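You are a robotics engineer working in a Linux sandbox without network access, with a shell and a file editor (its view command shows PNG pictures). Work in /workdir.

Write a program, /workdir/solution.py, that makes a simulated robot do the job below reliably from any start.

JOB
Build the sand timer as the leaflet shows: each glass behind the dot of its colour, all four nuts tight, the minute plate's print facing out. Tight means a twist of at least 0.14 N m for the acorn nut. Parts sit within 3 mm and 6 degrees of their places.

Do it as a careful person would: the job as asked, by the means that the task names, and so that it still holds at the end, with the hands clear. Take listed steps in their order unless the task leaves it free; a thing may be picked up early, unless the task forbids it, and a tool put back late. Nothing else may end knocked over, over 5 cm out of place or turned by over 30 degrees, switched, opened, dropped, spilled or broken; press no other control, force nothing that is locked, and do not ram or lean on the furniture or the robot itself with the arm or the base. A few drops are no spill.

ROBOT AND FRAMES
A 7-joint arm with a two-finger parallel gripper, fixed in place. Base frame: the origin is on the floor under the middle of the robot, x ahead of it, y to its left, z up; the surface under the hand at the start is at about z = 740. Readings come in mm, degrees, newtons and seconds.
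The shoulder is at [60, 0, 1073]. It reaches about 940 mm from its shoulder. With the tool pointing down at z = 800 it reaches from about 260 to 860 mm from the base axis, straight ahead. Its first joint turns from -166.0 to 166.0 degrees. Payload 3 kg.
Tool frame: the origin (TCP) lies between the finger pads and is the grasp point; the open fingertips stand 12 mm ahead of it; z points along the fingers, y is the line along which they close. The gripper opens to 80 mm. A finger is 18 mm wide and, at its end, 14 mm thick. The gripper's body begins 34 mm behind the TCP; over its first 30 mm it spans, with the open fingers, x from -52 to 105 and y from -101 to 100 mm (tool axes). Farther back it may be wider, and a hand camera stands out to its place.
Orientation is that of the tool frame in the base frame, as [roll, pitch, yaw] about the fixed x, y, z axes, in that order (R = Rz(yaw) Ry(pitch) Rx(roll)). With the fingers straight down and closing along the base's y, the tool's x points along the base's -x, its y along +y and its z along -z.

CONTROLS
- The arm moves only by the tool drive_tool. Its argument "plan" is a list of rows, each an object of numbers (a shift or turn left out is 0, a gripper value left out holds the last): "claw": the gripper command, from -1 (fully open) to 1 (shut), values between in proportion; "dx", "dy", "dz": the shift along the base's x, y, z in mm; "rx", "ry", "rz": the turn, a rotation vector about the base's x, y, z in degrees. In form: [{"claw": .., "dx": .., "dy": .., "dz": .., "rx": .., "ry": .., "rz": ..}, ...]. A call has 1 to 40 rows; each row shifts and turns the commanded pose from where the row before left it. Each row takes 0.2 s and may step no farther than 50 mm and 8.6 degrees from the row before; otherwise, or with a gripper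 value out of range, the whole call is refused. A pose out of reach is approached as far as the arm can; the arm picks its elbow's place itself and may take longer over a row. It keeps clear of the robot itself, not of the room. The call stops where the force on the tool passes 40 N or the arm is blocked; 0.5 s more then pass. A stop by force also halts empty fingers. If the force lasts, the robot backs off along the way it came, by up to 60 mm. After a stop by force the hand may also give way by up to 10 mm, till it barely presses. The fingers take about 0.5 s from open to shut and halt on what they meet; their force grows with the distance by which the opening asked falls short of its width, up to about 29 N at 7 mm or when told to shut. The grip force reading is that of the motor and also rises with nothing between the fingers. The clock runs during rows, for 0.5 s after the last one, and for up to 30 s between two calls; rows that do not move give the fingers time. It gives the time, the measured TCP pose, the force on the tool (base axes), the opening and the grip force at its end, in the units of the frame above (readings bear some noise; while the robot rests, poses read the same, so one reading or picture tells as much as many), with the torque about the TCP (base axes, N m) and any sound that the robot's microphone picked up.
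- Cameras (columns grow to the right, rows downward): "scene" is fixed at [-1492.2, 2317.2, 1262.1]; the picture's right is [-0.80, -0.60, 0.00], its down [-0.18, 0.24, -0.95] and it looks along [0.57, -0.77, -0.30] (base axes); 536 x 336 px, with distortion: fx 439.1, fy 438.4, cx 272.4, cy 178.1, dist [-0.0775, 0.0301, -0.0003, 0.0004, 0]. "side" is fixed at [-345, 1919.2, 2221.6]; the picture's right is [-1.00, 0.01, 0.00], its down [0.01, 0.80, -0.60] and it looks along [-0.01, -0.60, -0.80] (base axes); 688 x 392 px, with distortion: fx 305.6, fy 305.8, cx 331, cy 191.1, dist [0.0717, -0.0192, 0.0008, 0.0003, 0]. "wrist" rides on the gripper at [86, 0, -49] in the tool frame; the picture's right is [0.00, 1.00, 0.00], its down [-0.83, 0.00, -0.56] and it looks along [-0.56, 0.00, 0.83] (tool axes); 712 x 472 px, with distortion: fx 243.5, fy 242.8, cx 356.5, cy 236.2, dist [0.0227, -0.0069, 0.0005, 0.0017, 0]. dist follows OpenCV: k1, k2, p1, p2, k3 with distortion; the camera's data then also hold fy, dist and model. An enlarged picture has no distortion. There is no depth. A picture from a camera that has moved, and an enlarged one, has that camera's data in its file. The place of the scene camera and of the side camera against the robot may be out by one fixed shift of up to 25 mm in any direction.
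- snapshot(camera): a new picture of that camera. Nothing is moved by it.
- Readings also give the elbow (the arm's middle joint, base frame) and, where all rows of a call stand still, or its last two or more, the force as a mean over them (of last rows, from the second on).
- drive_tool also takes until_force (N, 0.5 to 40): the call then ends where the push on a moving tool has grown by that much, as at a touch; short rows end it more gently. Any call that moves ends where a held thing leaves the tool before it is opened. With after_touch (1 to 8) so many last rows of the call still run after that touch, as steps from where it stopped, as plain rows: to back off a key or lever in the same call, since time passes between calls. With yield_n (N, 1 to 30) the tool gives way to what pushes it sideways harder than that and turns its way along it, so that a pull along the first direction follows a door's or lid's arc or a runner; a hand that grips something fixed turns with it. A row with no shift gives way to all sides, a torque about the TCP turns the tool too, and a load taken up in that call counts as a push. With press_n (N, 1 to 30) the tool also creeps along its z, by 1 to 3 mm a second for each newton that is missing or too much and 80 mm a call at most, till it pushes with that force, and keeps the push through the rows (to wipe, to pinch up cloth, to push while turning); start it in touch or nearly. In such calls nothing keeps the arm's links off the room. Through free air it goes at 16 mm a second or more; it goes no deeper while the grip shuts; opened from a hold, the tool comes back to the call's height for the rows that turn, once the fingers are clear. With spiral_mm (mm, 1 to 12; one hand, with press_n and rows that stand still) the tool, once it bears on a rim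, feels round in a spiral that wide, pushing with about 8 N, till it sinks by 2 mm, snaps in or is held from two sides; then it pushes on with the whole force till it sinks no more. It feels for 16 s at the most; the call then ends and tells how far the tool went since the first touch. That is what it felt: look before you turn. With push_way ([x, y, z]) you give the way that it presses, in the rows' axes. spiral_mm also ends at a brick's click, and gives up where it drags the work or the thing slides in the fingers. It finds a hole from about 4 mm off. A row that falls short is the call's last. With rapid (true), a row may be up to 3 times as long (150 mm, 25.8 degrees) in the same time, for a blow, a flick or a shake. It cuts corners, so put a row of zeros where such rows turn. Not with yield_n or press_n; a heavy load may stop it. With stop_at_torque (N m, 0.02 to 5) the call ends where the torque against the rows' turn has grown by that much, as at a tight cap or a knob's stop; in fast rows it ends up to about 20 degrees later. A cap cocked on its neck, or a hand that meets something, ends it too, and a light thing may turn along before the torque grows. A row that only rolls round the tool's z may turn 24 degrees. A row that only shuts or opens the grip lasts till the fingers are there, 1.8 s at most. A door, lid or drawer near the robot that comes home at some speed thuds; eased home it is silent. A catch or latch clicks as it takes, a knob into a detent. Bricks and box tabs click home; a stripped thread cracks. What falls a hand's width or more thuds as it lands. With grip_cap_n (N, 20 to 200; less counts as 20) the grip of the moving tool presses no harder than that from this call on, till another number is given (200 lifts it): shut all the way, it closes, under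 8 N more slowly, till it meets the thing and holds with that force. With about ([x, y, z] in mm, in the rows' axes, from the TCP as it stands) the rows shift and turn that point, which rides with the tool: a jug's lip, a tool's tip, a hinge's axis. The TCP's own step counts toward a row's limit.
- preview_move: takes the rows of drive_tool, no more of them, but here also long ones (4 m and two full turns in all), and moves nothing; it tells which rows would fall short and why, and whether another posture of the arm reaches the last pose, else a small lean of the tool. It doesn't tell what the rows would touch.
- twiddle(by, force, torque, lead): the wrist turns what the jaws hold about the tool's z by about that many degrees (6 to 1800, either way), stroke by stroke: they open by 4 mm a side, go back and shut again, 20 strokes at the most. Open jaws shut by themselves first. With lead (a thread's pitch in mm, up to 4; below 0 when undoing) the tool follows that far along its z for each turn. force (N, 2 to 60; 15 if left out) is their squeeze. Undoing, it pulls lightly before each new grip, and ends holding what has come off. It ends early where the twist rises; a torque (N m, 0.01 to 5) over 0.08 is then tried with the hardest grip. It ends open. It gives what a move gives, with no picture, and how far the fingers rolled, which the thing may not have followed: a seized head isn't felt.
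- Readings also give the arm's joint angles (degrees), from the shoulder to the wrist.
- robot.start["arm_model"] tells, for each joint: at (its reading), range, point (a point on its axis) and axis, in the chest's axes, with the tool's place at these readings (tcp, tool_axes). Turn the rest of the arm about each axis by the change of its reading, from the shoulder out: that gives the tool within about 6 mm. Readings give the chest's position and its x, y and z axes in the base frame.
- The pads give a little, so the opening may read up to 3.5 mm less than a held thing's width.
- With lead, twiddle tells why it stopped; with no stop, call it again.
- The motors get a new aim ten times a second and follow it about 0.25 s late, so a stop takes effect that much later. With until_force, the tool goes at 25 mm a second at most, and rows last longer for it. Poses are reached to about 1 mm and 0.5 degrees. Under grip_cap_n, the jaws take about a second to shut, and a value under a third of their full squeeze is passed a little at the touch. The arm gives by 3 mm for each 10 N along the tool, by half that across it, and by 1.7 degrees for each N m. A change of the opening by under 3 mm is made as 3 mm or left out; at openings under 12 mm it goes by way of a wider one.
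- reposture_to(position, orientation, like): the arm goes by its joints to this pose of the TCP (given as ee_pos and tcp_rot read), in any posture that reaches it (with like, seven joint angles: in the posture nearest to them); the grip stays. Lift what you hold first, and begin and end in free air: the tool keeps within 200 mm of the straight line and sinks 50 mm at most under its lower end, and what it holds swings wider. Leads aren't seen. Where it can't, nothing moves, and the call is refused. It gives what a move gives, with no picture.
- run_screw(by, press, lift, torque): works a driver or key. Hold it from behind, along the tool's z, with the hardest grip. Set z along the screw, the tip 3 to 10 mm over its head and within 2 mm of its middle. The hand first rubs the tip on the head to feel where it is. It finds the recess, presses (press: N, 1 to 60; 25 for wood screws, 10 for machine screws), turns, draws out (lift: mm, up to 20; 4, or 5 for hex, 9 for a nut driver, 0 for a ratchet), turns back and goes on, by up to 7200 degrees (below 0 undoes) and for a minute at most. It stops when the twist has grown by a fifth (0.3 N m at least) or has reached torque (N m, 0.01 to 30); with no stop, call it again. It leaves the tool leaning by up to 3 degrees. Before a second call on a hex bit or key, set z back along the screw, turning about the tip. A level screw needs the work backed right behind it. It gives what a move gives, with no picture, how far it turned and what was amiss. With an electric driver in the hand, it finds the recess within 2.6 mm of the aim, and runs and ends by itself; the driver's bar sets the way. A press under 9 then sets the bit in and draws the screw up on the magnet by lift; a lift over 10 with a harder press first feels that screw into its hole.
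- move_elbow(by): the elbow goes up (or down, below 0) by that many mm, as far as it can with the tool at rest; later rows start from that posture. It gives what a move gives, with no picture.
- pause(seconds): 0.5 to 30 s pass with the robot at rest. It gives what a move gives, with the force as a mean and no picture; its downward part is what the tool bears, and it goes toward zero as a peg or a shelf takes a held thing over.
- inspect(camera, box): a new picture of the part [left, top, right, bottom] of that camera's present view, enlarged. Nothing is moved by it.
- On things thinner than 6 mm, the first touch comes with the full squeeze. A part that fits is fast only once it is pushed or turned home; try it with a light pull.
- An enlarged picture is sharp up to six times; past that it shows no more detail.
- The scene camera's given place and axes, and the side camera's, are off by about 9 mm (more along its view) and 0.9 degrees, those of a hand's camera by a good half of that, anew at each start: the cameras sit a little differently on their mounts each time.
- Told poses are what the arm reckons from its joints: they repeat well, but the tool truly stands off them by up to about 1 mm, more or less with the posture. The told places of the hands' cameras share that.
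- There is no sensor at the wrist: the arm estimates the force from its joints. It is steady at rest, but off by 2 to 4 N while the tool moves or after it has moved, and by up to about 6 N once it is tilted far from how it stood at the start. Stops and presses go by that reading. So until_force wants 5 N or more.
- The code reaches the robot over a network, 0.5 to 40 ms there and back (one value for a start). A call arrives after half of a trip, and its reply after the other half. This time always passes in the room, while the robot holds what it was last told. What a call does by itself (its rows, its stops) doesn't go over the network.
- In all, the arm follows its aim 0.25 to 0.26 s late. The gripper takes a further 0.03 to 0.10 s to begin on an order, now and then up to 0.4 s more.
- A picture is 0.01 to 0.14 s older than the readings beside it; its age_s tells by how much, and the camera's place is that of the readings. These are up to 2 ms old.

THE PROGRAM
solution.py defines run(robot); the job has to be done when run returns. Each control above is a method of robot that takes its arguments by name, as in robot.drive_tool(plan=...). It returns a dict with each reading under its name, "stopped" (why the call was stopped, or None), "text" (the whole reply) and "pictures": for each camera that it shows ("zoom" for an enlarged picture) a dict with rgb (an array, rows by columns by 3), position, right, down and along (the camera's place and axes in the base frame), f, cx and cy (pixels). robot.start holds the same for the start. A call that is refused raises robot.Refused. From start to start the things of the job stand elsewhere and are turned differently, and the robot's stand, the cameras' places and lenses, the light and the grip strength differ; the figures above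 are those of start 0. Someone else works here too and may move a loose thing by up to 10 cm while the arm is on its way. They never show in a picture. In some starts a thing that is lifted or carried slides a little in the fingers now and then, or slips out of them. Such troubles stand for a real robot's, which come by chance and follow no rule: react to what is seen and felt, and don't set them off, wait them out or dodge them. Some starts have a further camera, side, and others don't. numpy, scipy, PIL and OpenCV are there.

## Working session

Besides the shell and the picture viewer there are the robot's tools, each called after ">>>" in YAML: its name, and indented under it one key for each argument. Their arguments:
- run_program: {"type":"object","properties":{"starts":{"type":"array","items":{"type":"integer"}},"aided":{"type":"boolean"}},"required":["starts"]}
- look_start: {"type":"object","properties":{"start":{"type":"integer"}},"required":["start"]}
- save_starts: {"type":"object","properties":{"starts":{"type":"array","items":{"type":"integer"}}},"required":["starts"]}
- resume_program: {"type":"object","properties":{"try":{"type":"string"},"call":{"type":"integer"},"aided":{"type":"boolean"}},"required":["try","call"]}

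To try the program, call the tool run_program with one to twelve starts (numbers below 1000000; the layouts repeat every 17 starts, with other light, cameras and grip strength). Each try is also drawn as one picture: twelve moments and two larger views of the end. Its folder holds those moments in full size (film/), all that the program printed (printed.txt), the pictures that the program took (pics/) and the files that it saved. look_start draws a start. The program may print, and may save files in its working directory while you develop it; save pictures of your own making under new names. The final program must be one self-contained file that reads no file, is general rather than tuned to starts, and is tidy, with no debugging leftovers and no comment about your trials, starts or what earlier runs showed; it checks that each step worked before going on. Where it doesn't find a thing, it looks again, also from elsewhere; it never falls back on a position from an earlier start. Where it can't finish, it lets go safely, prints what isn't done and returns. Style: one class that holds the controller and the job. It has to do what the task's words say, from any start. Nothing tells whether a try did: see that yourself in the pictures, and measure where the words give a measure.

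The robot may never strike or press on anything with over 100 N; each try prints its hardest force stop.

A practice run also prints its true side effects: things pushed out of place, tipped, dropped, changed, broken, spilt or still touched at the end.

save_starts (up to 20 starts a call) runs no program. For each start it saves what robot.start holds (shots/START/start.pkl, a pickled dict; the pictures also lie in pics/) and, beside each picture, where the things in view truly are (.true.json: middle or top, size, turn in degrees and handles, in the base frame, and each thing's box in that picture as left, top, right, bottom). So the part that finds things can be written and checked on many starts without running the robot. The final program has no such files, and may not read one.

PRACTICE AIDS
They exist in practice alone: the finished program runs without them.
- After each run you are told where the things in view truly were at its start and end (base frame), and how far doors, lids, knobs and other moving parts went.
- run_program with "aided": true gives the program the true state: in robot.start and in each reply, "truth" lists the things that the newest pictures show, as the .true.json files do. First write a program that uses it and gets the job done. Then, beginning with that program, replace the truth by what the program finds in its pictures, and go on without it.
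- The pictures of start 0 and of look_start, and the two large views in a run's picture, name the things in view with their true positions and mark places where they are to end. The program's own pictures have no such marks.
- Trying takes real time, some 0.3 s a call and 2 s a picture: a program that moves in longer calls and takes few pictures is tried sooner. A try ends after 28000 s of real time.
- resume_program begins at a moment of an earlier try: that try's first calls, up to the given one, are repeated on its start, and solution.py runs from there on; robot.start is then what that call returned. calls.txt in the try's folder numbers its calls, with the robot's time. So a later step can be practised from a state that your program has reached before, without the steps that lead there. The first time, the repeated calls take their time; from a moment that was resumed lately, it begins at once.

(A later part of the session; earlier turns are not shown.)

```bash
cd /workdir && ls -la . src runs v && wc -l src/*.py *.py
```

```text
.:
total 96
drwxr-xr-x  8 agent agent  4096 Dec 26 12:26 .
drwxr-xr-x 22 root  root   4096 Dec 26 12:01 ..
-rw-r--r--  1 agent agent  1435 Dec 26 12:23 dev.py
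-rw-r--r--  1 agent agent  3072 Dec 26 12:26 exp_common.py
-rw-r--r--  1 agent agent  3096 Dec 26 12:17 lib0.py
-rw-r--r--  1 agent agent   747 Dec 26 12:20 m2.py
-rw-r--r--  1 agent agent  2456 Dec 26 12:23 m3.py
-rw-r--r--  1 agent agent  1546 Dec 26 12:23 m4.py
-rw-r--r--  1 agent agent   980 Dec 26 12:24 m5.py
-rw-r--r--  1 agent agent   698 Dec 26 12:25 m6.py
-rw-r--r--  1 agent agent  2358 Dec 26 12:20 meas.py
-rw-r--r--  1 agent agent   675 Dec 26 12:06 mont.py
drwxr-xr-x  2 agent agent  4096 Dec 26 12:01 pics
drwxr-xr-x  8 agent agent  4096 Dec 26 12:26 runs
drwxr-xr-x 19 agent agent  4096 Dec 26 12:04 shots
-rw-r--r--  1 agent agent 23862 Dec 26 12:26 solution.py
drwxr-xr-x  2 agent agent  4096 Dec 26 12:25 src
drwxr-xr-x  3 agent agent  4096 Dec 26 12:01 start0
drwxr-xr-x  2 agent agent  4096 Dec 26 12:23 v

runs:
total 32
drwxr-xr-x 8 agent agent 4096 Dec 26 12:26 .
drwxr-xr-x 8 agent agent 4096 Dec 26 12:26 ..
drwxr-xr-x 4 agent agent 4096 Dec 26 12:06 002_start0
drwxr-xr-x 4 agent agent 4096 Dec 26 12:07 003_start0
drwxr-xr-x 4 agent agent 4096 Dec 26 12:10 004_start0
drwxr-xr-x 4 agent agent 4096 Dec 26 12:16 005_start0
drwxr-xr-x 4 agent agent 4096 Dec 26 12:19 006_start0
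drwxr-xr-x 4 agent agent 4096 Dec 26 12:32 007_start0

src:
total 36
drwxr-xr-x 2 agent agent 4096 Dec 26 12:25 .
drwxr-xr-x 8 agent agent 4096 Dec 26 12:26 ..
-rw-r--r-- 1 agent agent  419 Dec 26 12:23 a_head.py
-rw-r--r-- 1 agent agent 2000 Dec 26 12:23 b_geom.py
-rw-r--r-- 1 agent agent 5586 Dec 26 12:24 c_shapes.py
-rw-r--r-- 1 agent agent 6793 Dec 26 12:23 d_vision.py
-rw-r--r-- 1 agent agent 3595 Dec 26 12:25 e_arm.py

v:
total 11480
drwxr-xr-x 2 agent agent    4096 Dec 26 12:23 .
drwxr-xr-x 8 agent agent    4096 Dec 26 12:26 ..
-rw-r--r-- 1 agent agent   18393 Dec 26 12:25 _all.py
-rw-r--r-- 1 agent agent 2264489 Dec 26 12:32 a.png
-rw-r--r-- 1 agent agent 2815238 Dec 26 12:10 b.png
-rw-r--r-- 1 agent agent     236 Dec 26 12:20 cal0.pkl
-rw-r--r-- 1 agent agent     440 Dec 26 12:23 cal1.pkl
-rw-r--r-- 1 agent agent 1510973 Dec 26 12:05 m0.png
-rw-r--r-- 1 agent agent 1656126 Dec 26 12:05 m1.png
-rw-r--r-- 1 agent agent 1718472 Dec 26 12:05 m2.png
-rw-r--r-- 1 agent agent 1742163 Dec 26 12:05 m3.png
   13 src/a_head.py
   64 src/b_geom.py
  112 src/c_shapes.py
  136 src/d_vision.py
   68 src/e_arm.py
   25 dev.py
   42 exp_common.py
   51 lib0.py
   13 m2.py
   41 m3.py
   27 m4.py
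   14 m5.py
   11 m6.py
   40 meas.py
   15 mont.py
  472 solution.py
 1144 total
```

```bash
cd /workdir && cat src/*.py
```

```text
"""Builds the sand timer in the leaflet's order, guided by the wrist camera and by touch.

Lengths are in mm, angles in degrees, and poses are 4 x 4 matrices in the robot's base frame.
"""
from itertools import combinations, product
from types import SimpleNamespace

import cv2
import numpy as np
from scipy.optimize import least_squares
from scipy.spatial import cKDTree
from scipy.spatial.transform import Rotation


# ---------------------------------------------------------------- geometry

def shift(x=0.0, y=0.0, z=0.0):
    pose = np.eye(4)
    pose[:3, 3] = x, y, z
    return pose


def turn(x=0.0, y=0.0, z=0.0):
    """The pose that turns by a rotation vector."""
    pose = np.eye(4)
    pose[:3, :3] = Rotation.from_rotvec([x, y, z], degrees=True).as_matrix()
    return pose


def inverse(pose):
    result = np.eye(4)
    result[:3, :3] = pose[:3, :3].T
    result[:3, 3] = -pose[:3, :3].T @ pose[:3, 3]
    return result


def apply(pose, points):
    return np.asarray(points, float) @ pose[:3, :3].T + pose[:3, 3]


def nudge(pose, step):
    """Shifts a pose by step[:3] and turns it about its own origin by step[3:], in base axes."""
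    result = turn(*step[3:]) @ pose
    result[:3, 3] = pose[:3, 3] + step[:3]
    return result


def difference(start, goal):
    """The step with which nudge leads from start to goal."""
    rotation = Rotation.from_matrix(goal[:3, :3] @ start[:3, :3].T).as_rotvec(degrees=True)
    return np.r_[goal[:3, 3] - start[:3, 3], rotation]


def heading(vector):
    return np.degrees(np.arctan2(vector[1], vector[0]))


def unit(vector):
    return vector / np.maximum(np.linalg.norm(vector, axis=-1, keepdims=True), 1e-9)


def angle_between(a, b):
    return np.degrees(np.arccos(np.clip(unit(np.asarray(a, float)) @ unit(np.asarray(b, float)), -1, 1)))


def circle_edge(x, y, z, radius, spacing=1.5):
    """Points along a level circle, each with its tangent, as rows of six numbers."""
    a = np.linspace(0, 2 * np.pi, max(12, int(2 * np.pi * radius / spacing)), endpoint=False)
    return np.c_[x + radius * np.cos(a), y + radius * np.sin(a), z + 0 * a, -np.sin(a), np.cos(a), 0 * a]


def line_edge(a, b, spacing=3.0):
    a, b = np.asarray(a, float), np.asarray(b, float)
    count = max(1, int(np.linalg.norm(b - a) / spacing))
    points = a + np.outer((np.arange(count) + 0.5) / count, b - a)
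    return np.c_[points, np.tile(unit(b - a), (count, 1))]


# ---------------------------------------------------------------- the kit

def mirrored(half, length):
    return half + [(r, length - z) for r, z in reversed(half)]


def lathe(profile, rims, rings=(), solid=None):
    """The edges of a turned part, as a function of the eye's place.

    The profile lists (radius, height) from the bottom's middle round to the top's middle. Rims are the indices
    of its sharp corners, rings are further circles, and solid is the part of it that can't be seen through.
    """
    profile = np.array(profile, float)
    raster = np.zeros((1100, 220), np.uint8)
    cv2.fillPoly(raster, [np.round(np.array(solid or profile) * 10 + [0, 20]).astype(np.int32)], 1)
    raster = cv2.erode(raster, np.ones((5, 5), np.uint8))
    slope = unit(np.diff(profile, axis=0))
    normals = np.c_[slope[:, 1], -slope[:, 0]]
    steps = np.r_[np.arange(0.4, 4, 0.4), np.arange(4, 36, 1.0), np.arange(36, 100, 2.5)]

    def edges(eye):
        rows = [circle_edge(0, 0, z, r) for r, z in rings]
        for i, (r, z) in enumerate(profile[1:-1], 1):
            if r > 0:
                rim = circle_edge(0, 0, z, r, 1.2)
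                sight = eye - rim[:, :3]
                facing = np.c_[(sight[:, :2] * rim[:, :2]).sum(1) / r, sight[:, 2]] @ normals[i - 1:i + 1].T > 0
                rows.append(rim[facing.any(1) if i in rims else facing[:, 0] != facing[:, 1]])
        for (r0, z0), (r1, z1), (nr, nz) in zip(profile, profile[1:], normals):
            cosine = (nr * r0 - nz * (eye[2] - z0)) / (nr * np.hypot(*eye[:2]) + 1e-9)
            if nr > 0.1 and abs(cosine) < 1:
                for a in np.radians(heading(eye)) + np.arccos(cosine) * np.array([-1, 1]):
                    c, s = np.cos(a), np.sin(a)
                    rows.append(line_edge([r0 * c, r0 * s, z0], [r1 * c, r1 * s, z1], 1.2))
        rows = np.vstack(rows)
        ray = rows[:, None, :3] + steps[:, None] * unit(eye - rows[:, :3])[:, None]
        column = np.minimum(np.hypot(ray[..., 0], ray[..., 1]) * 10, 219).astype(int)
        return rows[~raster[np.clip(ray[..., 2] * 10 + 20, 0, 1099).astype(int), column].any(1)]

    return edges


def slab_edges(corners, low, high, eye):
    """The edges that an eye sees of a slab whose outline runs counter-clockwise through the corners."""
    rows = []
    near, far = (high, low) if eye[2] > (low + high) / 2 else (low, high)
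    for a, b in zip(corners, np.roll(corners, -1, 0)):
        rows.append(line_edge([*a, near], [*b, near]))
        if (b - a)[1] * (eye[0] - a[0]) > (b - a)[0] * (eye[1] - a[1]):
            rows.append(line_edge([*a, far], [*b, far]))
    return np.vstack(rows)


def four_quarters(quarter):
    half = quarter + [(-x, y) for x, y in reversed(quarter)]
    return np.array(half + [(-x, -y) for x, y in half], float)


# The base's frame lies on the table under the middle pocket; x runs along it and -y is its front.
DECK = 22.0
POCKETS = (-46.0, 0.0, 46.0)
RODS = tuple(product((-80.0, 80.0), (-28.0, 28.0)))
ROD_TIP = 137.0
DOT_Y, SLOT_Y, SLOT_END = -30.0, -57.0, 65.7
BASE_OUTLINE = four_quarters([(105, 46), (103.4, 52), (99, 56.4), (93, 58)]) - [0, 12]
TOP_OUTLINE = four_quarters([(94, 37), (92.5, 40.5), (89, 42), (67.5, 42), (64.5, 40.6), (53, 26.5), (50, 25)])
PLATE_OUTLINE = four_quarters([(65, 16)])


def base_edges(eye):
    """What shows of the base at every stage of the build: its rim, the dots and the slot."""
    rows = [line_edge([*a, DECK], [*b, DECK]) for a, b in zip(BASE_OUTLINE, np.roll(BASE_OUTLINE, -1, 0))]
    rows += [circle_edge(x, DOT_Y, DECK, 7.5) for x in POCKETS]
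    for side in (-1, 1):
        rows.append(line_edge([-64, SLOT_Y + 2 * side, DECK], [64, SLOT_Y + 2 * side, DECK]))
        rows.append(line_edge([side * SLOT_END, SLOT_Y - 1, DECK], [side * SLOT_END, SLOT_Y + 1, DECK], 0.6))
    return np.vstack(rows)


def bare_base_edges(eye):
    rows = [base_edges(eye)] + [circle_edge(x, 0, DECK, 15.6, 2) for x in POCKETS]
    for x, y in RODS:
        across = 2.9 * unit(np.cross(eye - [x, y, 0], [0, 0, 1]))
        rows += [line_edge([x, y, DECK + 3] + side * across, [x, y, ROD_TIP - 12] + side * across, 5) for side in (-1, 1)]
    return np.vstack(rows)


def top_edges(eye):
    face = 12.0 if eye[2] > 6 else 0.0
    holes = [circle_edge(x, 0, face, 9.0) for x in POCKETS] + [circle_edge(x, y, face, 3.8, 1.0) for x, y in RODS]
    return np.vstack([slab_edges(TOP_OUTLINE, 0, 12, eye)] + holes)


GLASS_HALF = [(0, 0), (9, 0), (10, 1), (10, 15), (15, 20), (17.1, 25), (17.1, 30), (14.3, 37.5), (8.3, 43.5), (6.8, 47.4)]
PROFILES = {
    "seat": [(0, 0), (13.5, 0), (15, 1.5), (15, 20), (12.1, 20), (10.6, 18.5), (10.6, 5), (0, 5)],
    "glass": mirrored(GLASS_HALF, 95),
    "cap": [(0, 12), (10.6, 12), (10.6, 1.5), (12.1, 0), (13.5, 0), (13.5, 14.2), (12.7, 15), (8, 15), (8, 24.5), (5.5, 27), (0, 27)],
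    "spindle": mirrored([(0, 20), (3.6, 20), (3.6, 1.5), (5, 0), (9, 0), (9, 12), (6.5, 15), (8.5, 19), (6.5, 23), (9, 38)], 96),
    "nut": [(0, 10), (3, 10), (3, 0.6), (3.6, 0), (10.3, 0), (11.1, 0.8), (11.1, 14), (5, 16.5), (6.4, 21), (5, 25.8), (0, 28.4)],
}
EDGES = {
    "seat": lathe(PROFILES["seat"], rims=(3, 4, 5)),
    "glass": lathe(PROFILES["glass"], rims=(5, 6, 8, 11), rings=((17.1, 65), (17.1, 70)),
                   solid=GLASS_HALF[:7] + [(0.5, 36), (0.5, 43.5), (8.3, 43.5), (6.8, 47.5), (8.3, 51.5), (0, 51.5)]),
    "cap": lathe(PROFILES["cap"], rims=(2, 4, 5, 8, 9)),
    "spindle": lathe(PROFILES["spindle"], rims=(2, 4, 15, 17)),
    "nut": lathe(PROFILES["nut"], rims=(2, 4, 6)),
    "top": top_edges,
}


# ---------------------------------------------------------------- pictures

def project(view, points):
    """Pixels and depths of points in a view."""
    local = (np.asarray(points, float) - view.pose[:3, 3]) @ view.pose[:3, :3]
    depth = local[..., 2]
    return local[..., :2] / np.maximum(depth, 1.0)[..., None] * view.focal + view.centre, depth


def cast(view, pixels, height):
    """Where the rays through pixels meet the level plane at a height."""
    flat = (np.asarray(pixels, float) - view.centre) / view.focal
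    rays = np.concatenate([flat, np.ones_like(flat[..., :1])], -1) @ view.pose[:3, :3].T
    return view.pose[:3, 3] + rays * ((height - view.pose[2, 3]) / np.minimum(rays[..., 2:], -1e-3))


def in_frame(view, pixels, border=3):
    rows, columns = view.rgb.shape[:2]
    return ((pixels > border) & (pixels < [columns - 1 - border, rows - 1 - border])).all(-1)


def sample(image, pixels):
    pixels = pixels.astype(np.float32)
    return cv2.remap(image, pixels[..., 0], pixels[..., 1], cv2.INTER_LINEAR, borderMode=cv2.BORDER_REPLICATE)


def find_edges(view):
    """Adds to a view its colour gradients and, for eight directions, the distance to the nearest edge."""
    if hasattr(view, "tensor"):
        return
    smooth = cv2.GaussianBlur(view.rgb.astype(np.float32), (0, 0), 1.1)
    gx, gy = (cv2.Sobel(smooth, cv2.CV_32F, *order, scale=1 / 8) for order in ((1, 0), (0, 1)))
    view.tensor = np.dstack([(gx * gx).sum(2), (gx * gy).sum(2), (gy * gy).sum(2)])
    xx, xy, yy = view.tensor.transpose(2, 0, 1)
    strength = np.sqrt((xx + yy + np.hypot(xx - yy, 2 * xy)) / 2)
    direction = np.arctan2(2 * xy, xx - yy) / 2
    view.floor = max(1.6, 2.8 * float(np.percentile(strength, 35)))
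    dx, dy = ((strength * 50 * f(direction)).astype(np.int16) for f in (np.cos, np.sin))
    edges = cv2.Canny(dx, dy, 50 * view.floor, 90 * view.floor, L2gradient=True) > 0
    view.distance = []
    for index in range(8):
        along = np.abs((direction - index * np.pi / 8 + np.pi / 2) % np.pi - np.pi / 2) < 0.36
        view.distance.append(cv2.distanceTransform((~(edges & along)).astype(np.uint8), cv2.DIST_L2, 3))
    view.distance = np.minimum(view.distance, 255).astype(np.uint8)


def outline(view, edges, pose):
    """A model's edge points that a view can show: their places, pixels and normals in the picture."""
    rows = edges(apply(inverse(pose), view.pose[:3, 3]))
    points = apply(pose, rows[:, :3])
    pixels, depth = project(view, points)
    along = unit(project(view, points + 0.1 * rows[:, 3:] @ pose[:3, :3].T)[0] - pixels)
    keep = (depth > 20) & in_frame(view, pixels)
    keep[keep] = ~view.hidden[tuple(pixels[keep].astype(int).T[::-1])]
    return points[keep], pixels[keep], along[keep, ::-1] * [1, -1]


def edge_distance(view, pixels, normals):
    find_edges(view)
    index = np.round(np.arctan2(normals[..., 1], normals[..., 0]) / (np.pi / 8)).astype(int) % 8
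    column = np.clip(np.round(pixels[..., 0]).astype(int), 0, view.rgb.shape[1] - 1)
    row = np.clip(np.round(pixels[..., 1]).astype(int), 0, view.rgb.shape[0] - 1)
    return view.distance[index, row, column].astype(np.float32)


def match_shifts(views, edges, pose, shifts, slack):
    """For each shift of a pose, the share of the model's edges within slack mm of an edge in the pictures."""
    total, count = np.zeros(len(shifts)), 0
    for view in views:
        points, _, normals = outline(view, edges, pose)
        if len(points):
            every = 1 + len(points) // 250
            pixels, depth = project(view, points[::every] + shifts[:, None])
            allowed = np.maximum(1.5, slack * view.focal / np.median(depth))
            total += np.exp(-(edge_distance(view, pixels, normals[::every]) / allowed) ** 2).sum(1) * every
            count += pixels.shape[1] * every
    return total / max(count, 30)


def match(views, edges, pose, slack=0.35):
    return match_shifts(views, edges, pose, np.zeros((1, 3)), slack)[0]


def grid_shifts(reach, step, axes=np.eye(3)[:2]):
    ticks = np.arange(-round(reach / step), round(reach / step) + 1) * step
    return np.array(list(product(ticks, repeat=len(axes)))) @ axes


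def snap(view, edges, pose, reach):
    """Pairs model edge points with the picture's edges up to reach mm away: points, pixels, normals."""
    find_edges(view)
    points, pixels, normals = outline(view, edges, pose)
    if len(points) < 3:
        return points[:0], pixels[:0], normals[:0]
    span = max(2.0, reach * view.focal / np.median(project(view, points)[1]))
    offsets = np.arange(-np.ceil(span) - 1, np.ceil(span) + 1.5, 0.5)
    probes = pixels[:, None] + offsets[:, None] * normals[:, None]
    xx, xy, yy = sample(view.tensor, probes).transpose(2, 0, 1)
    nx, ny = normals[:, :1], normals[:, 1:]
    across = np.sqrt(np.maximum(nx * nx * xx + 2 * nx * ny * xy + ny * ny * yy, 0))
    before, here, after = across[:, :-4], across[:, 2:-2], across[:, 4:]
    peak = (here >= before) & (here > after) & (here > view.floor) & (here ** 2 > 0.75 * (xx + yy)[:, 2:-2])
    merit = peak * np.sqrt(here) * np.exp(-(offsets[2:-2] / span) ** 2)
    at = np.arange(len(points)), merit.argmax(1)
    bend = np.minimum(before[at] - 2 * here[at] + after[at], -1e-6)
    offset = offsets[2:-2][at[1]] + np.clip((before[at] - after[at]) / (2 * bend), -0.6, 0.6)
    found = merit[at] > 0
    return points[found], (pixels + offset[:, None] * normals)[found], normals[found]


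def refine(views, edges, pose, freedom, reaches=(1.5, 1.0, 0.6, 0.4, 0.4)):
    """Fits a pose to the pictures' edges.

    The rows of freedom are the steps (as for nudge) that the pose may take, each as long as it is likely.
    """
    freedom = np.asarray(freedom, float)
    total = np.zeros(len(freedom))
    for reach in reaches:
        slopes, errors = [np.zeros((0, len(freedom)))], [np.zeros(0)]
        for view in views:
            points, targets, normals = snap(view, edges, pose, reach)
            pixels, depth = project(view, points)
            moves = freedom[:, None, :3] + np.cross(np.radians(freedom[:, None, 3:]), points - pose[:3, 3])
            scale = depth / view.focal
            slopes.append((((project(view, points + 1e-3 * moves)[0] - pixels) * 1e3 * normals).sum(-1) * scale).T)
            errors.append(((targets - pixels) * normals).sum(-1) * scale)
        slopes, errors = np.concatenate(slopes), np.concatenate(errors)
        step = np.zeros(len(freedom))
        for width in (reach, reach / 2, reach / 3):
            weights = 4 / (1 + ((errors - slopes @ step) / width) ** 2) ** 2
            step = np.linalg.solve(slopes.T * weights @ slopes + np.eye(len(freedom)), slopes.T * weights @ errors - total)
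        total += step
        pose = nudge(pose, step @ freedom)
    return pose


# ---------------------------------------------------------------- the arm

DOWN = np.diag([-1.0, 1.0, -1.0, 1.0])


def read_arm(start):
    """The arm's kinematic model, moved into the base frame."""
    model = start["arm_model"]
    chest = shift(*start["chest position"])
    chest[:3, :3] = np.transpose(start["chest axes"])
    axes = unit(np.array(model["axis"]) @ chest[:3, :3].T)
    tool = shift(*model["tcp"])
    tool[:3, :3] = Rotation.from_matrix(np.transpose(model["tool_axes"])).as_matrix()
    return SimpleNamespace(at=np.array(model["at"]), limits=np.array(model["range"]).T, axes=axes,
                           crosses=np.array([np.cross(np.eye(3), axis) for axis in axes]),
                           points=apply(chest, model["point"]), tool=chest @ tool)


def forward(arm, joints):
    """For rows of joint angles: the tool's poses, and each joint's axis and a point on it."""
    angles = np.radians(joints - arm.at)[..., None, None]
    turns = np.eye(3) + np.sin(angles) * arm.crosses + (1 - np.cos(angles)) * (arm.crosses @ arm.crosses)
    links = np.tile(np.eye(4), joints.shape + (1, 1))
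    links[..., :3, :3] = turns
    links[..., :3, 3] = arm.points - (turns @ arm.points[..., None])[..., 0]
    for i in range(1, 7):
        links[:, i] = links[:, i - 1] @ links[:, i]
    axes = (links[..., :3, :3] @ arm.axes[..., None])[..., 0]
    points = (links[..., :3, :3] @ arm.points[..., None])[..., 0] + links[..., :3, 3]
    return links[:, 6] @ arm.tool, axes, points


def solve_arm(arm, poses, joints, rounds, upright=0.0):
    """Joint angles that reach the poses, found from a guess, and whether each does so within the joints' ranges.

    With upright above zero the elbow is drawn to stand over the line from the shoulder to the wrist.
    """
    joints = np.array(joints, float)
    for _ in range(rounds):
        tool, axes, points = forward(arm, joints)
        rotation = Rotation.from_matrix(poses[:, :3, :3] @ tool[:, :3, :3].transpose(0, 2, 1)).as_rotvec()
        error = np.c_[(poses[:, :3, 3] - tool[:, :3, 3]) / 400, rotation]
        slopes = np.concatenate([np.cross(axes, tool[:, None, :3, 3] - points) / 400, axes], 2)
        damping = (1e-4 + 0.05 * (error ** 2).sum(1))[:, None, None] * np.eye(6)
        solver = slopes @ np.linalg.inv(slopes.transpose(0, 2, 1) @ slopes + damping)
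        pull = -upright * np.radians(joints) * [0, 0, 1, 0, 0.1, 0, 0]
        error -= (pull[:, None] @ slopes)[:, 0]
        joints += np.clip(np.degrees(pull + (solver @ error[..., None])[..., 0]), -25, 25)
        joints[:, 3] = np.maximum(joints[:, 3], 31)
    tool = forward(arm, joints)[0]
    reached = (np.abs(tool - poses)[:, :3].reshape(-1, 12) < np.tile([0.01, 0.01, 0.01, 1.0], 3)).all(1)
    return joints, reached & ((joints > arm.limits[0] + 2) & (joints < arm.limits[1] - 2)).all(1)


def postures(arm, poses):
    """The usual posture, elbow up, for each of some tool poses, and whether it is in reach."""
    poses = np.asarray(poses)
    joints = np.tile([0.0, 25, 0, 105, 0, 50, 0], (len(poses), 1))
    joints[:, 0] = heading((poses[:, :3, 3] - 200 * poses[:, :3, 2] - arm.points[0]).T)
    tool = forward(arm, joints)[0]
    relative = tool[:, :3, :3].transpose(0, 2, 1) @ poses[:, :3, :3]
    joints[:, 6] = np.degrees(np.arctan2(relative[:, 1, 0] - relative[:, 0, 1], relative[:, 0, 0] + relative[:, 1, 1]))
    joints = solve_arm(arm, poses, joints, 16, upright=0.5)[0]
    middle = arm.limits[:, 6].mean()
    joints[:, 6] = (joints[:, 6] - middle + 180) % 360 - 180 + middle
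    return solve_arm(arm, poses, joints, 6)
```

```bash
cd /workdir && cat exp_common.py dev.py mont.py && tail -60 solution.py
```

```text
import pickle,time
W=shift(589.52,-66.96,740)@turn(z=169.15)
class B:
    def __init__(s,robot):
        s.r=robot; s.last=robot.start; s.aim=s.T; s.shots=[]
        s.start=pickle.load(open('/workdir/shots/0/start.pkl','rb')) if 'arm_model' not in robot.start else robot.start
        s.arm=read_arm(s.start)
    @property
    def T(s):
        T=shift(*s.last['ee_pos']); T[:3,:3]=Rotation.from_euler('xyz',s.last['tcp_rot'],degrees=True).as_matrix(); return T
    def show(s,tag=''):
        l=s.last; print(tag,'t',l['time'],'inW',np.round(apply(inverse(W),l['ee_pos']),1),'err',np.round(difference(s.aim,s.T),1),'F',l['ft_force'],'M',l['moment'],'gap',l['finger_gap'],l['grasp_force'],l['stopped'],[x for x in l['text'].split('\n') if x.split(':')[0] not in ('time','ee_pos','tcp_rot','ft_force','moment','finger_gap','grasp_force','joint angles','elbow','chest position','chest axes','mean force') and not x.startswith('joints allow')])
    def go(s,T,gap=None,step=45,still=0,tag=None,**kw):
        d=difference(s.aim,T)
        n=int(max(1,np.ceil(np.linalg.norm(d[:3])/step),np.ceil(np.linalg.norm(d[3:])/8)))
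        row=dict(zip(['dx','dy','dz','rx','ry','rz'],[float(v) for v in d/n]))
        if gap is not None: row['claw']=1-gap/40
        s.last=s.r.drive_tool(plan=[row]*n+[{'dx':0}]*still,**kw)
        s.aim=T
        if tag or s.last['stopped']: s.show(tag or 'STOP')
        if s.last['stopped']: s.aim=s.T
    def fly(s,T):
        q,ok=postures(s.arm,[T]); assert ok[0],q
        s.last=s.r.reposture_to(position=T[:3,3].tolist(),orientation=Rotation.from_matrix(T[:3,:3]).as_euler('xyz',degrees=True).tolist(),like=q[0].tolist()); s.aim=T
        if s.last['stopped']: s.show('FLY')
    def grip(s,gap,tag='grip',**kw):
        s.last=s.r.drive_tool(plan=[{'claw':1-gap/40}],**kw); s.show(tag)
    def zoom(s,P,h,name,asp=1.5):
        c=s.T@shift(86,0,-49); c[:3,:3]=c[:3,:3]@np.array([[0,1,0],[-.827,0,-.562],[-.562,0,.827]]).T
        u,v=project(SimpleNamespace(pose=c,focal=243.5,centre=np.array([356.5,236.2])),np.array(P,float))[0]; H,W=472,712
        u=np.clip(u,asp*h,W-asp*h); v=np.clip(v,h,H-h)
        r=s.r.inspect(camera='wrist',box=[int(u-asp*h),int(v-h),int(u+asp*h),int(v+h)])
        s.shots.append(dict(name=name,pic=r['pictures']['zoom'],T=s.T,gap=s.last['finger_gap'])); pickle.dump(s.shots,open('shots.pkl','wb'))
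    def pick(s,G,gap,name,up=70,lift=None,**kw):
        hi=shift(z=max(940-G[2,3],up))@G
        s.fly(hi); s.go(shift(z=30)@G,gap=gap); s.go(G,step=15,still=1,tag='at'); s.grip(0,**kw); s.zoom(G[:3,3]-[0,0,10],70,name+'_grip'); s.go(shift(z=25)@G,step=12); s.go(hi if lift is None else shift(z=lift)@G,still=1,tag='lifted'); s.zoom(s.T[:3,3]-[0,0,10],70,name+'_held')
    def trial(s,G,offs,above,tag,press=2,force=6):
        for o in offs:
            H=nudge(G,np.r_[W[:3,:3]@o,0,0,0])
            s.go(shift(z=above)@H,still=1); e=difference(s.T,s.aim)
            s.go(shift(z=-press)@H,step=1.5,until_force=force,tag='%s %s pre-err %s'%(tag,o,np.round(e,1)))
            s.go(shift(z=above)@H,step=10)
import pickle,glob,numpy as np,cv2
def load_src(*names):
    g={}
    src=''.join(open(f).read() for f in sorted(glob.glob('/workdir/src/*.py')) if not names or f.split('/')[-1][0] in names)
    open('/workdir/v/_all.py','w').write(src)
    exec(compile(src,'/workdir/v/_all.py','exec'),g); return g
def told(pic):
    T=np.eye(4); M=np.c_[pic['right'],pic['down'],pic['along']]; u,_,v=np.linalg.svd(M); T[:3,:3]=u@v; T[:3,3]=pic['position']; return T
from types import SimpleNamespace
def mkview(pic,M=np.eye(4)):
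    T=told(pic)
    return SimpleNamespace(rgb=pic['rgb'],focal=pic['f'],centre=np.array([pic['cx'],pic['cy']]),told=T,pose=T@M,hidden=np.zeros(pic['rgb'].shape[:2],bool))
def overlay(g,view,edges,pose,s=1,im=None,col=(0,255,255)):
    if im is None: im=cv2.resize(view.rgb[...,::-1].copy(),None,fx=s,fy=s,interpolation=cv2.INTER_CUBIC)
    P,px,n=g['outline'](view,edges,pose)
    if len(px):
        d=g['edge_distance'](view,px,n)
        for p,e in zip(px,d):
            cv2.circle(im,tuple(np.round(((p+.5)*s-.5)*16).astype(int)),16 if s>=1 else 8,col if e<=1.5 else (255,0,255),-1,cv2.LINE_AA,4)
    return im
def tile(ims,cols,out):
    h=max(i.shape[0] for i in ims); w=max(i.shape[1] for i in ims)
    ims=[np.pad(i,((0,h-i.shape[0]),(0,w-i.shape[1]),(0,0))) for i in ims]
    while len(ims)%cols: ims.append(ims[0]*0)
    cv2.imwrite(out,np.vstack([np.hstack(ims[i:i+cols]) for i in range(0,len(ims),cols)]))
import sys,cv2,numpy as np
# usage: mont.py out cols w [r] files...
out=sys.argv[1]; cols=int(sys.argv[2]); w=int(sys.argv[3]); fs=sys.argv[4:]
rot=fs[0]=='r'
if rot: fs=fs[1:]
ims=[]
for f in fs:
    im=cv2.imread(f)
    if rot: im=im[::-1,::-1]
    im=cv2.resize(im,(w,int(w*im.shape[0]/im.shape[1])),interpolation=cv2.INTER_CUBIC if w>im.shape[1] else cv2.INTER_AREA)
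    cv2.putText(im,f.split('/')[-1][:-4],(3,12),0,0.45,(0,0,255),1); ims.append(im)
h=max(i.shape[0] for i in ims)
ims=[np.pad(i,((0,h-i.shape[0]),(0,0),(0,0))) for i in ims]
while len(ims)%cols: ims.append(ims[0]*0)
cv2.imwrite(out,np.vstack([np.hstack(ims[i:i+cols]) for i in range(0,len(ims),cols)]))
        if tag or s.last['stopped']: s.show(tag or 'STOP')
        if s.last['stopped']: s.aim=s.T
    def fly(s,T):
        q,ok=postures(s.arm,[T]); assert ok[0],q
        s.last=s.r.reposture_to(position=T[:3,3].tolist(),orientation=Rotation.from_matrix(T[:3,:3]).as_euler('xyz',degrees=True).tolist(),like=q[0].tolist()); s.aim=T
        if s.last['stopped']: s.show('FLY')
    def grip(s,gap,tag='grip',**kw):
        s.last=s.r.drive_tool(plan=[{'claw':1-gap/40}],**kw); s.show(tag)
    def zoom(s,P,h,name,asp=1.5):
        c=s.T@shift(86,0,-49); c[:3,:3]=c[:3,:3]@np.array([[0,1,0],[-.827,0,-.562],[-.562,0,.827]]).T
        u,v=project(SimpleNamespace(pose=c,focal=243.5,centre=np.array([356.5,236.2])),np.array(P,float))[0]; H,W=472,712
        u=np.clip(u,asp*h,W-asp*h); v=np.clip(v,h,H-h)
        r=s.r.inspect(camera='wrist',box=[int(u-asp*h),int(v-h),int(u+asp*h),int(v+h)])
        s.shots.append(dict(name=name,pic=r['pictures']['zoom'],T=s.T,gap=s.last['finger_gap'])); pickle.dump(s.shots,open('shots.pkl','wb'))
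    def pick(s,G,gap,name,up=70,lift=None,**kw):
        hi=shift(z=max(940-G[2,3],up))@G
        s.fly(hi); s.go(shift(z=30)@G,gap=gap); s.go(G,step=15,still=1,tag='at'); s.grip(0,**kw); s.zoom(G[:3,3]-[0,0,10],70,name+'_grip'); s.go(shift(z=25)@G,step=12); s.go(hi if lift is None else shift(z=lift)@G,still=1,tag='lifted'); s.zoom(s.T[:3,3]-[0,0,10],70,name+'_held')
    def trial(s,G,offs,above,tag,press=2,force=6):
        for o in offs:
            H=nudge(G,np.r_[W[:3,:3]@o,0,0,0])
            s.go(shift(z=above)@H,still=1); e=difference(s.T,s.aim)
            s.go(shift(z=-press)@H,step=1.5,until_force=force,tag='%s %s pre-err %s'%(tag,o,np.round(e,1)))
            s.go(shift(z=above)@H,step=10)
def run(robot):
    b=B(robot)
    # seat
    G=shift(575.1,134.3,757)@turn(z=-100)@DOWN
    G=shift(575.1,134.3,757)@turn(z=100)@DOWN
    b.pick(G,50,'seat')
    P=W@shift(0,0,14+17)@turn(z=180)@DOWN
    b.fly(shift(z=170)@P); b.go(shift(z=30)@P,still=1,tag='over'); b.zoom(b.T[:3,3]-[0,0,20],80,'seat_over')
    b.trial(P,[(0,0,0),(0,1,0),(0,2,0),(2,0,0),(0,3,0),(0,0,0)],14,'seat',press=4)
    b.go(shift(z=30)@P,still=1);b.zoom(b.T[:3,3]-[0,0,20],80,'seat_over')
    P2=W@shift(-46,0,14+17)@turn(z=180)@DOWN
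    b.go(shift(z=30)@P2,step=3,until_force=6,tag='side')
    b.trial(P2,[(0,0,0)],14,'seat outer',press=4)
    b.go(shift(z=30)@P);b.go(shift(z=14)@P); b.go(shift(z=-4)@P,step=1.5,until_force=6,tag='final'); b.grip(45); b.go(shift(z=170)@P)
    b.zoom(W[:3,3],110,'base')
    # glass
    G=shift(660.6,73.5,740+90)@turn(z=0)@DOWN
    b.pick(G,40,'glass',lift=150)
    P=W@shift(0,0,19+90)@turn(z=180)@DOWN
    b.fly(shift(z=130)@P); b.go(shift(z=25)@P,still=1,tag='over'); b.zoom(b.T[:3,3]-[0,0,40],80,'glass_over')
    b.trial(P,[(0,0,0),(0,1,0),(0,2,0),(2,0,0)],20,'glass',press=4)
    b.go(shift(z=20)@P); b.go(shift(z=-4)@P,step=1.5,until_force=6,tag='final'); b.grip(40); b.go(shift(z=70)@P); b.zoom(W[:3,3]+[0,0,60],80,'glass_in')
    # cap
    G=shift(518.4,261.4,755)@turn(z=0)@DOWN
    b.pick(G,45,'cap')
    P=W@shift(0,0,102+15)@turn(z=180)@DOWN
    b.fly(shift(z=90)@P); b.go(shift(z=25)@P,still=1,tag='over'); b.zoom(b.T[:3,3]-[0,0,20],80,'cap_over')
    b.trial(P,[(0,0,0),(0,1,0),(0,2,0),(2,0,0)],20,'cap',press=4)
    b.go(shift(z=20)@P); b.go(shift(z=-4)@P,step=1.5,until_force=6,tag='final'); b.grip(45); b.go(shift(z=70)@P); b.zoom(W[:3,3]+[0,0,90],80,'cap_in')
    # spindle
    for k,(x,y) in enumerate([(752.3,-256.7),(748.1,-316.5)]):
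        G=shift(x,y,748+92)@turn(z=-4)@DOWN
        b.pick(G,34,'spindle',lift=150)
        P=W@shift(80,(28,-28)[k],22+92)@turn(z=180)@DOWN
        b.fly(shift(z=140)@P); b.go(shift(z=125)@P,still=1,tag='over'); b.zoom(b.T[:3,3]-[0,0,60],80,'spindle_over')
        if k==0: b.trial(shift(z=100)@P,[(0,0,0),(0,1.5,0),(0,3,0),(3,0,0)],22,'spindle',press=0)
        b.go(shift(z=122)@P); b.go(shift(z=100)@P,step=1.5,until_force=6,tag='enter'); b.go(shift(z=8)@P,step=5,until_force=8,tag='slide'); b.go(shift(z=-4)@P,step=1.5,until_force=6,tag='final'); b.grip(34); b.go(shift(z=90)@P); b.zoom(W[:3,3]+[0,0,60],110,'spindle_in')
```

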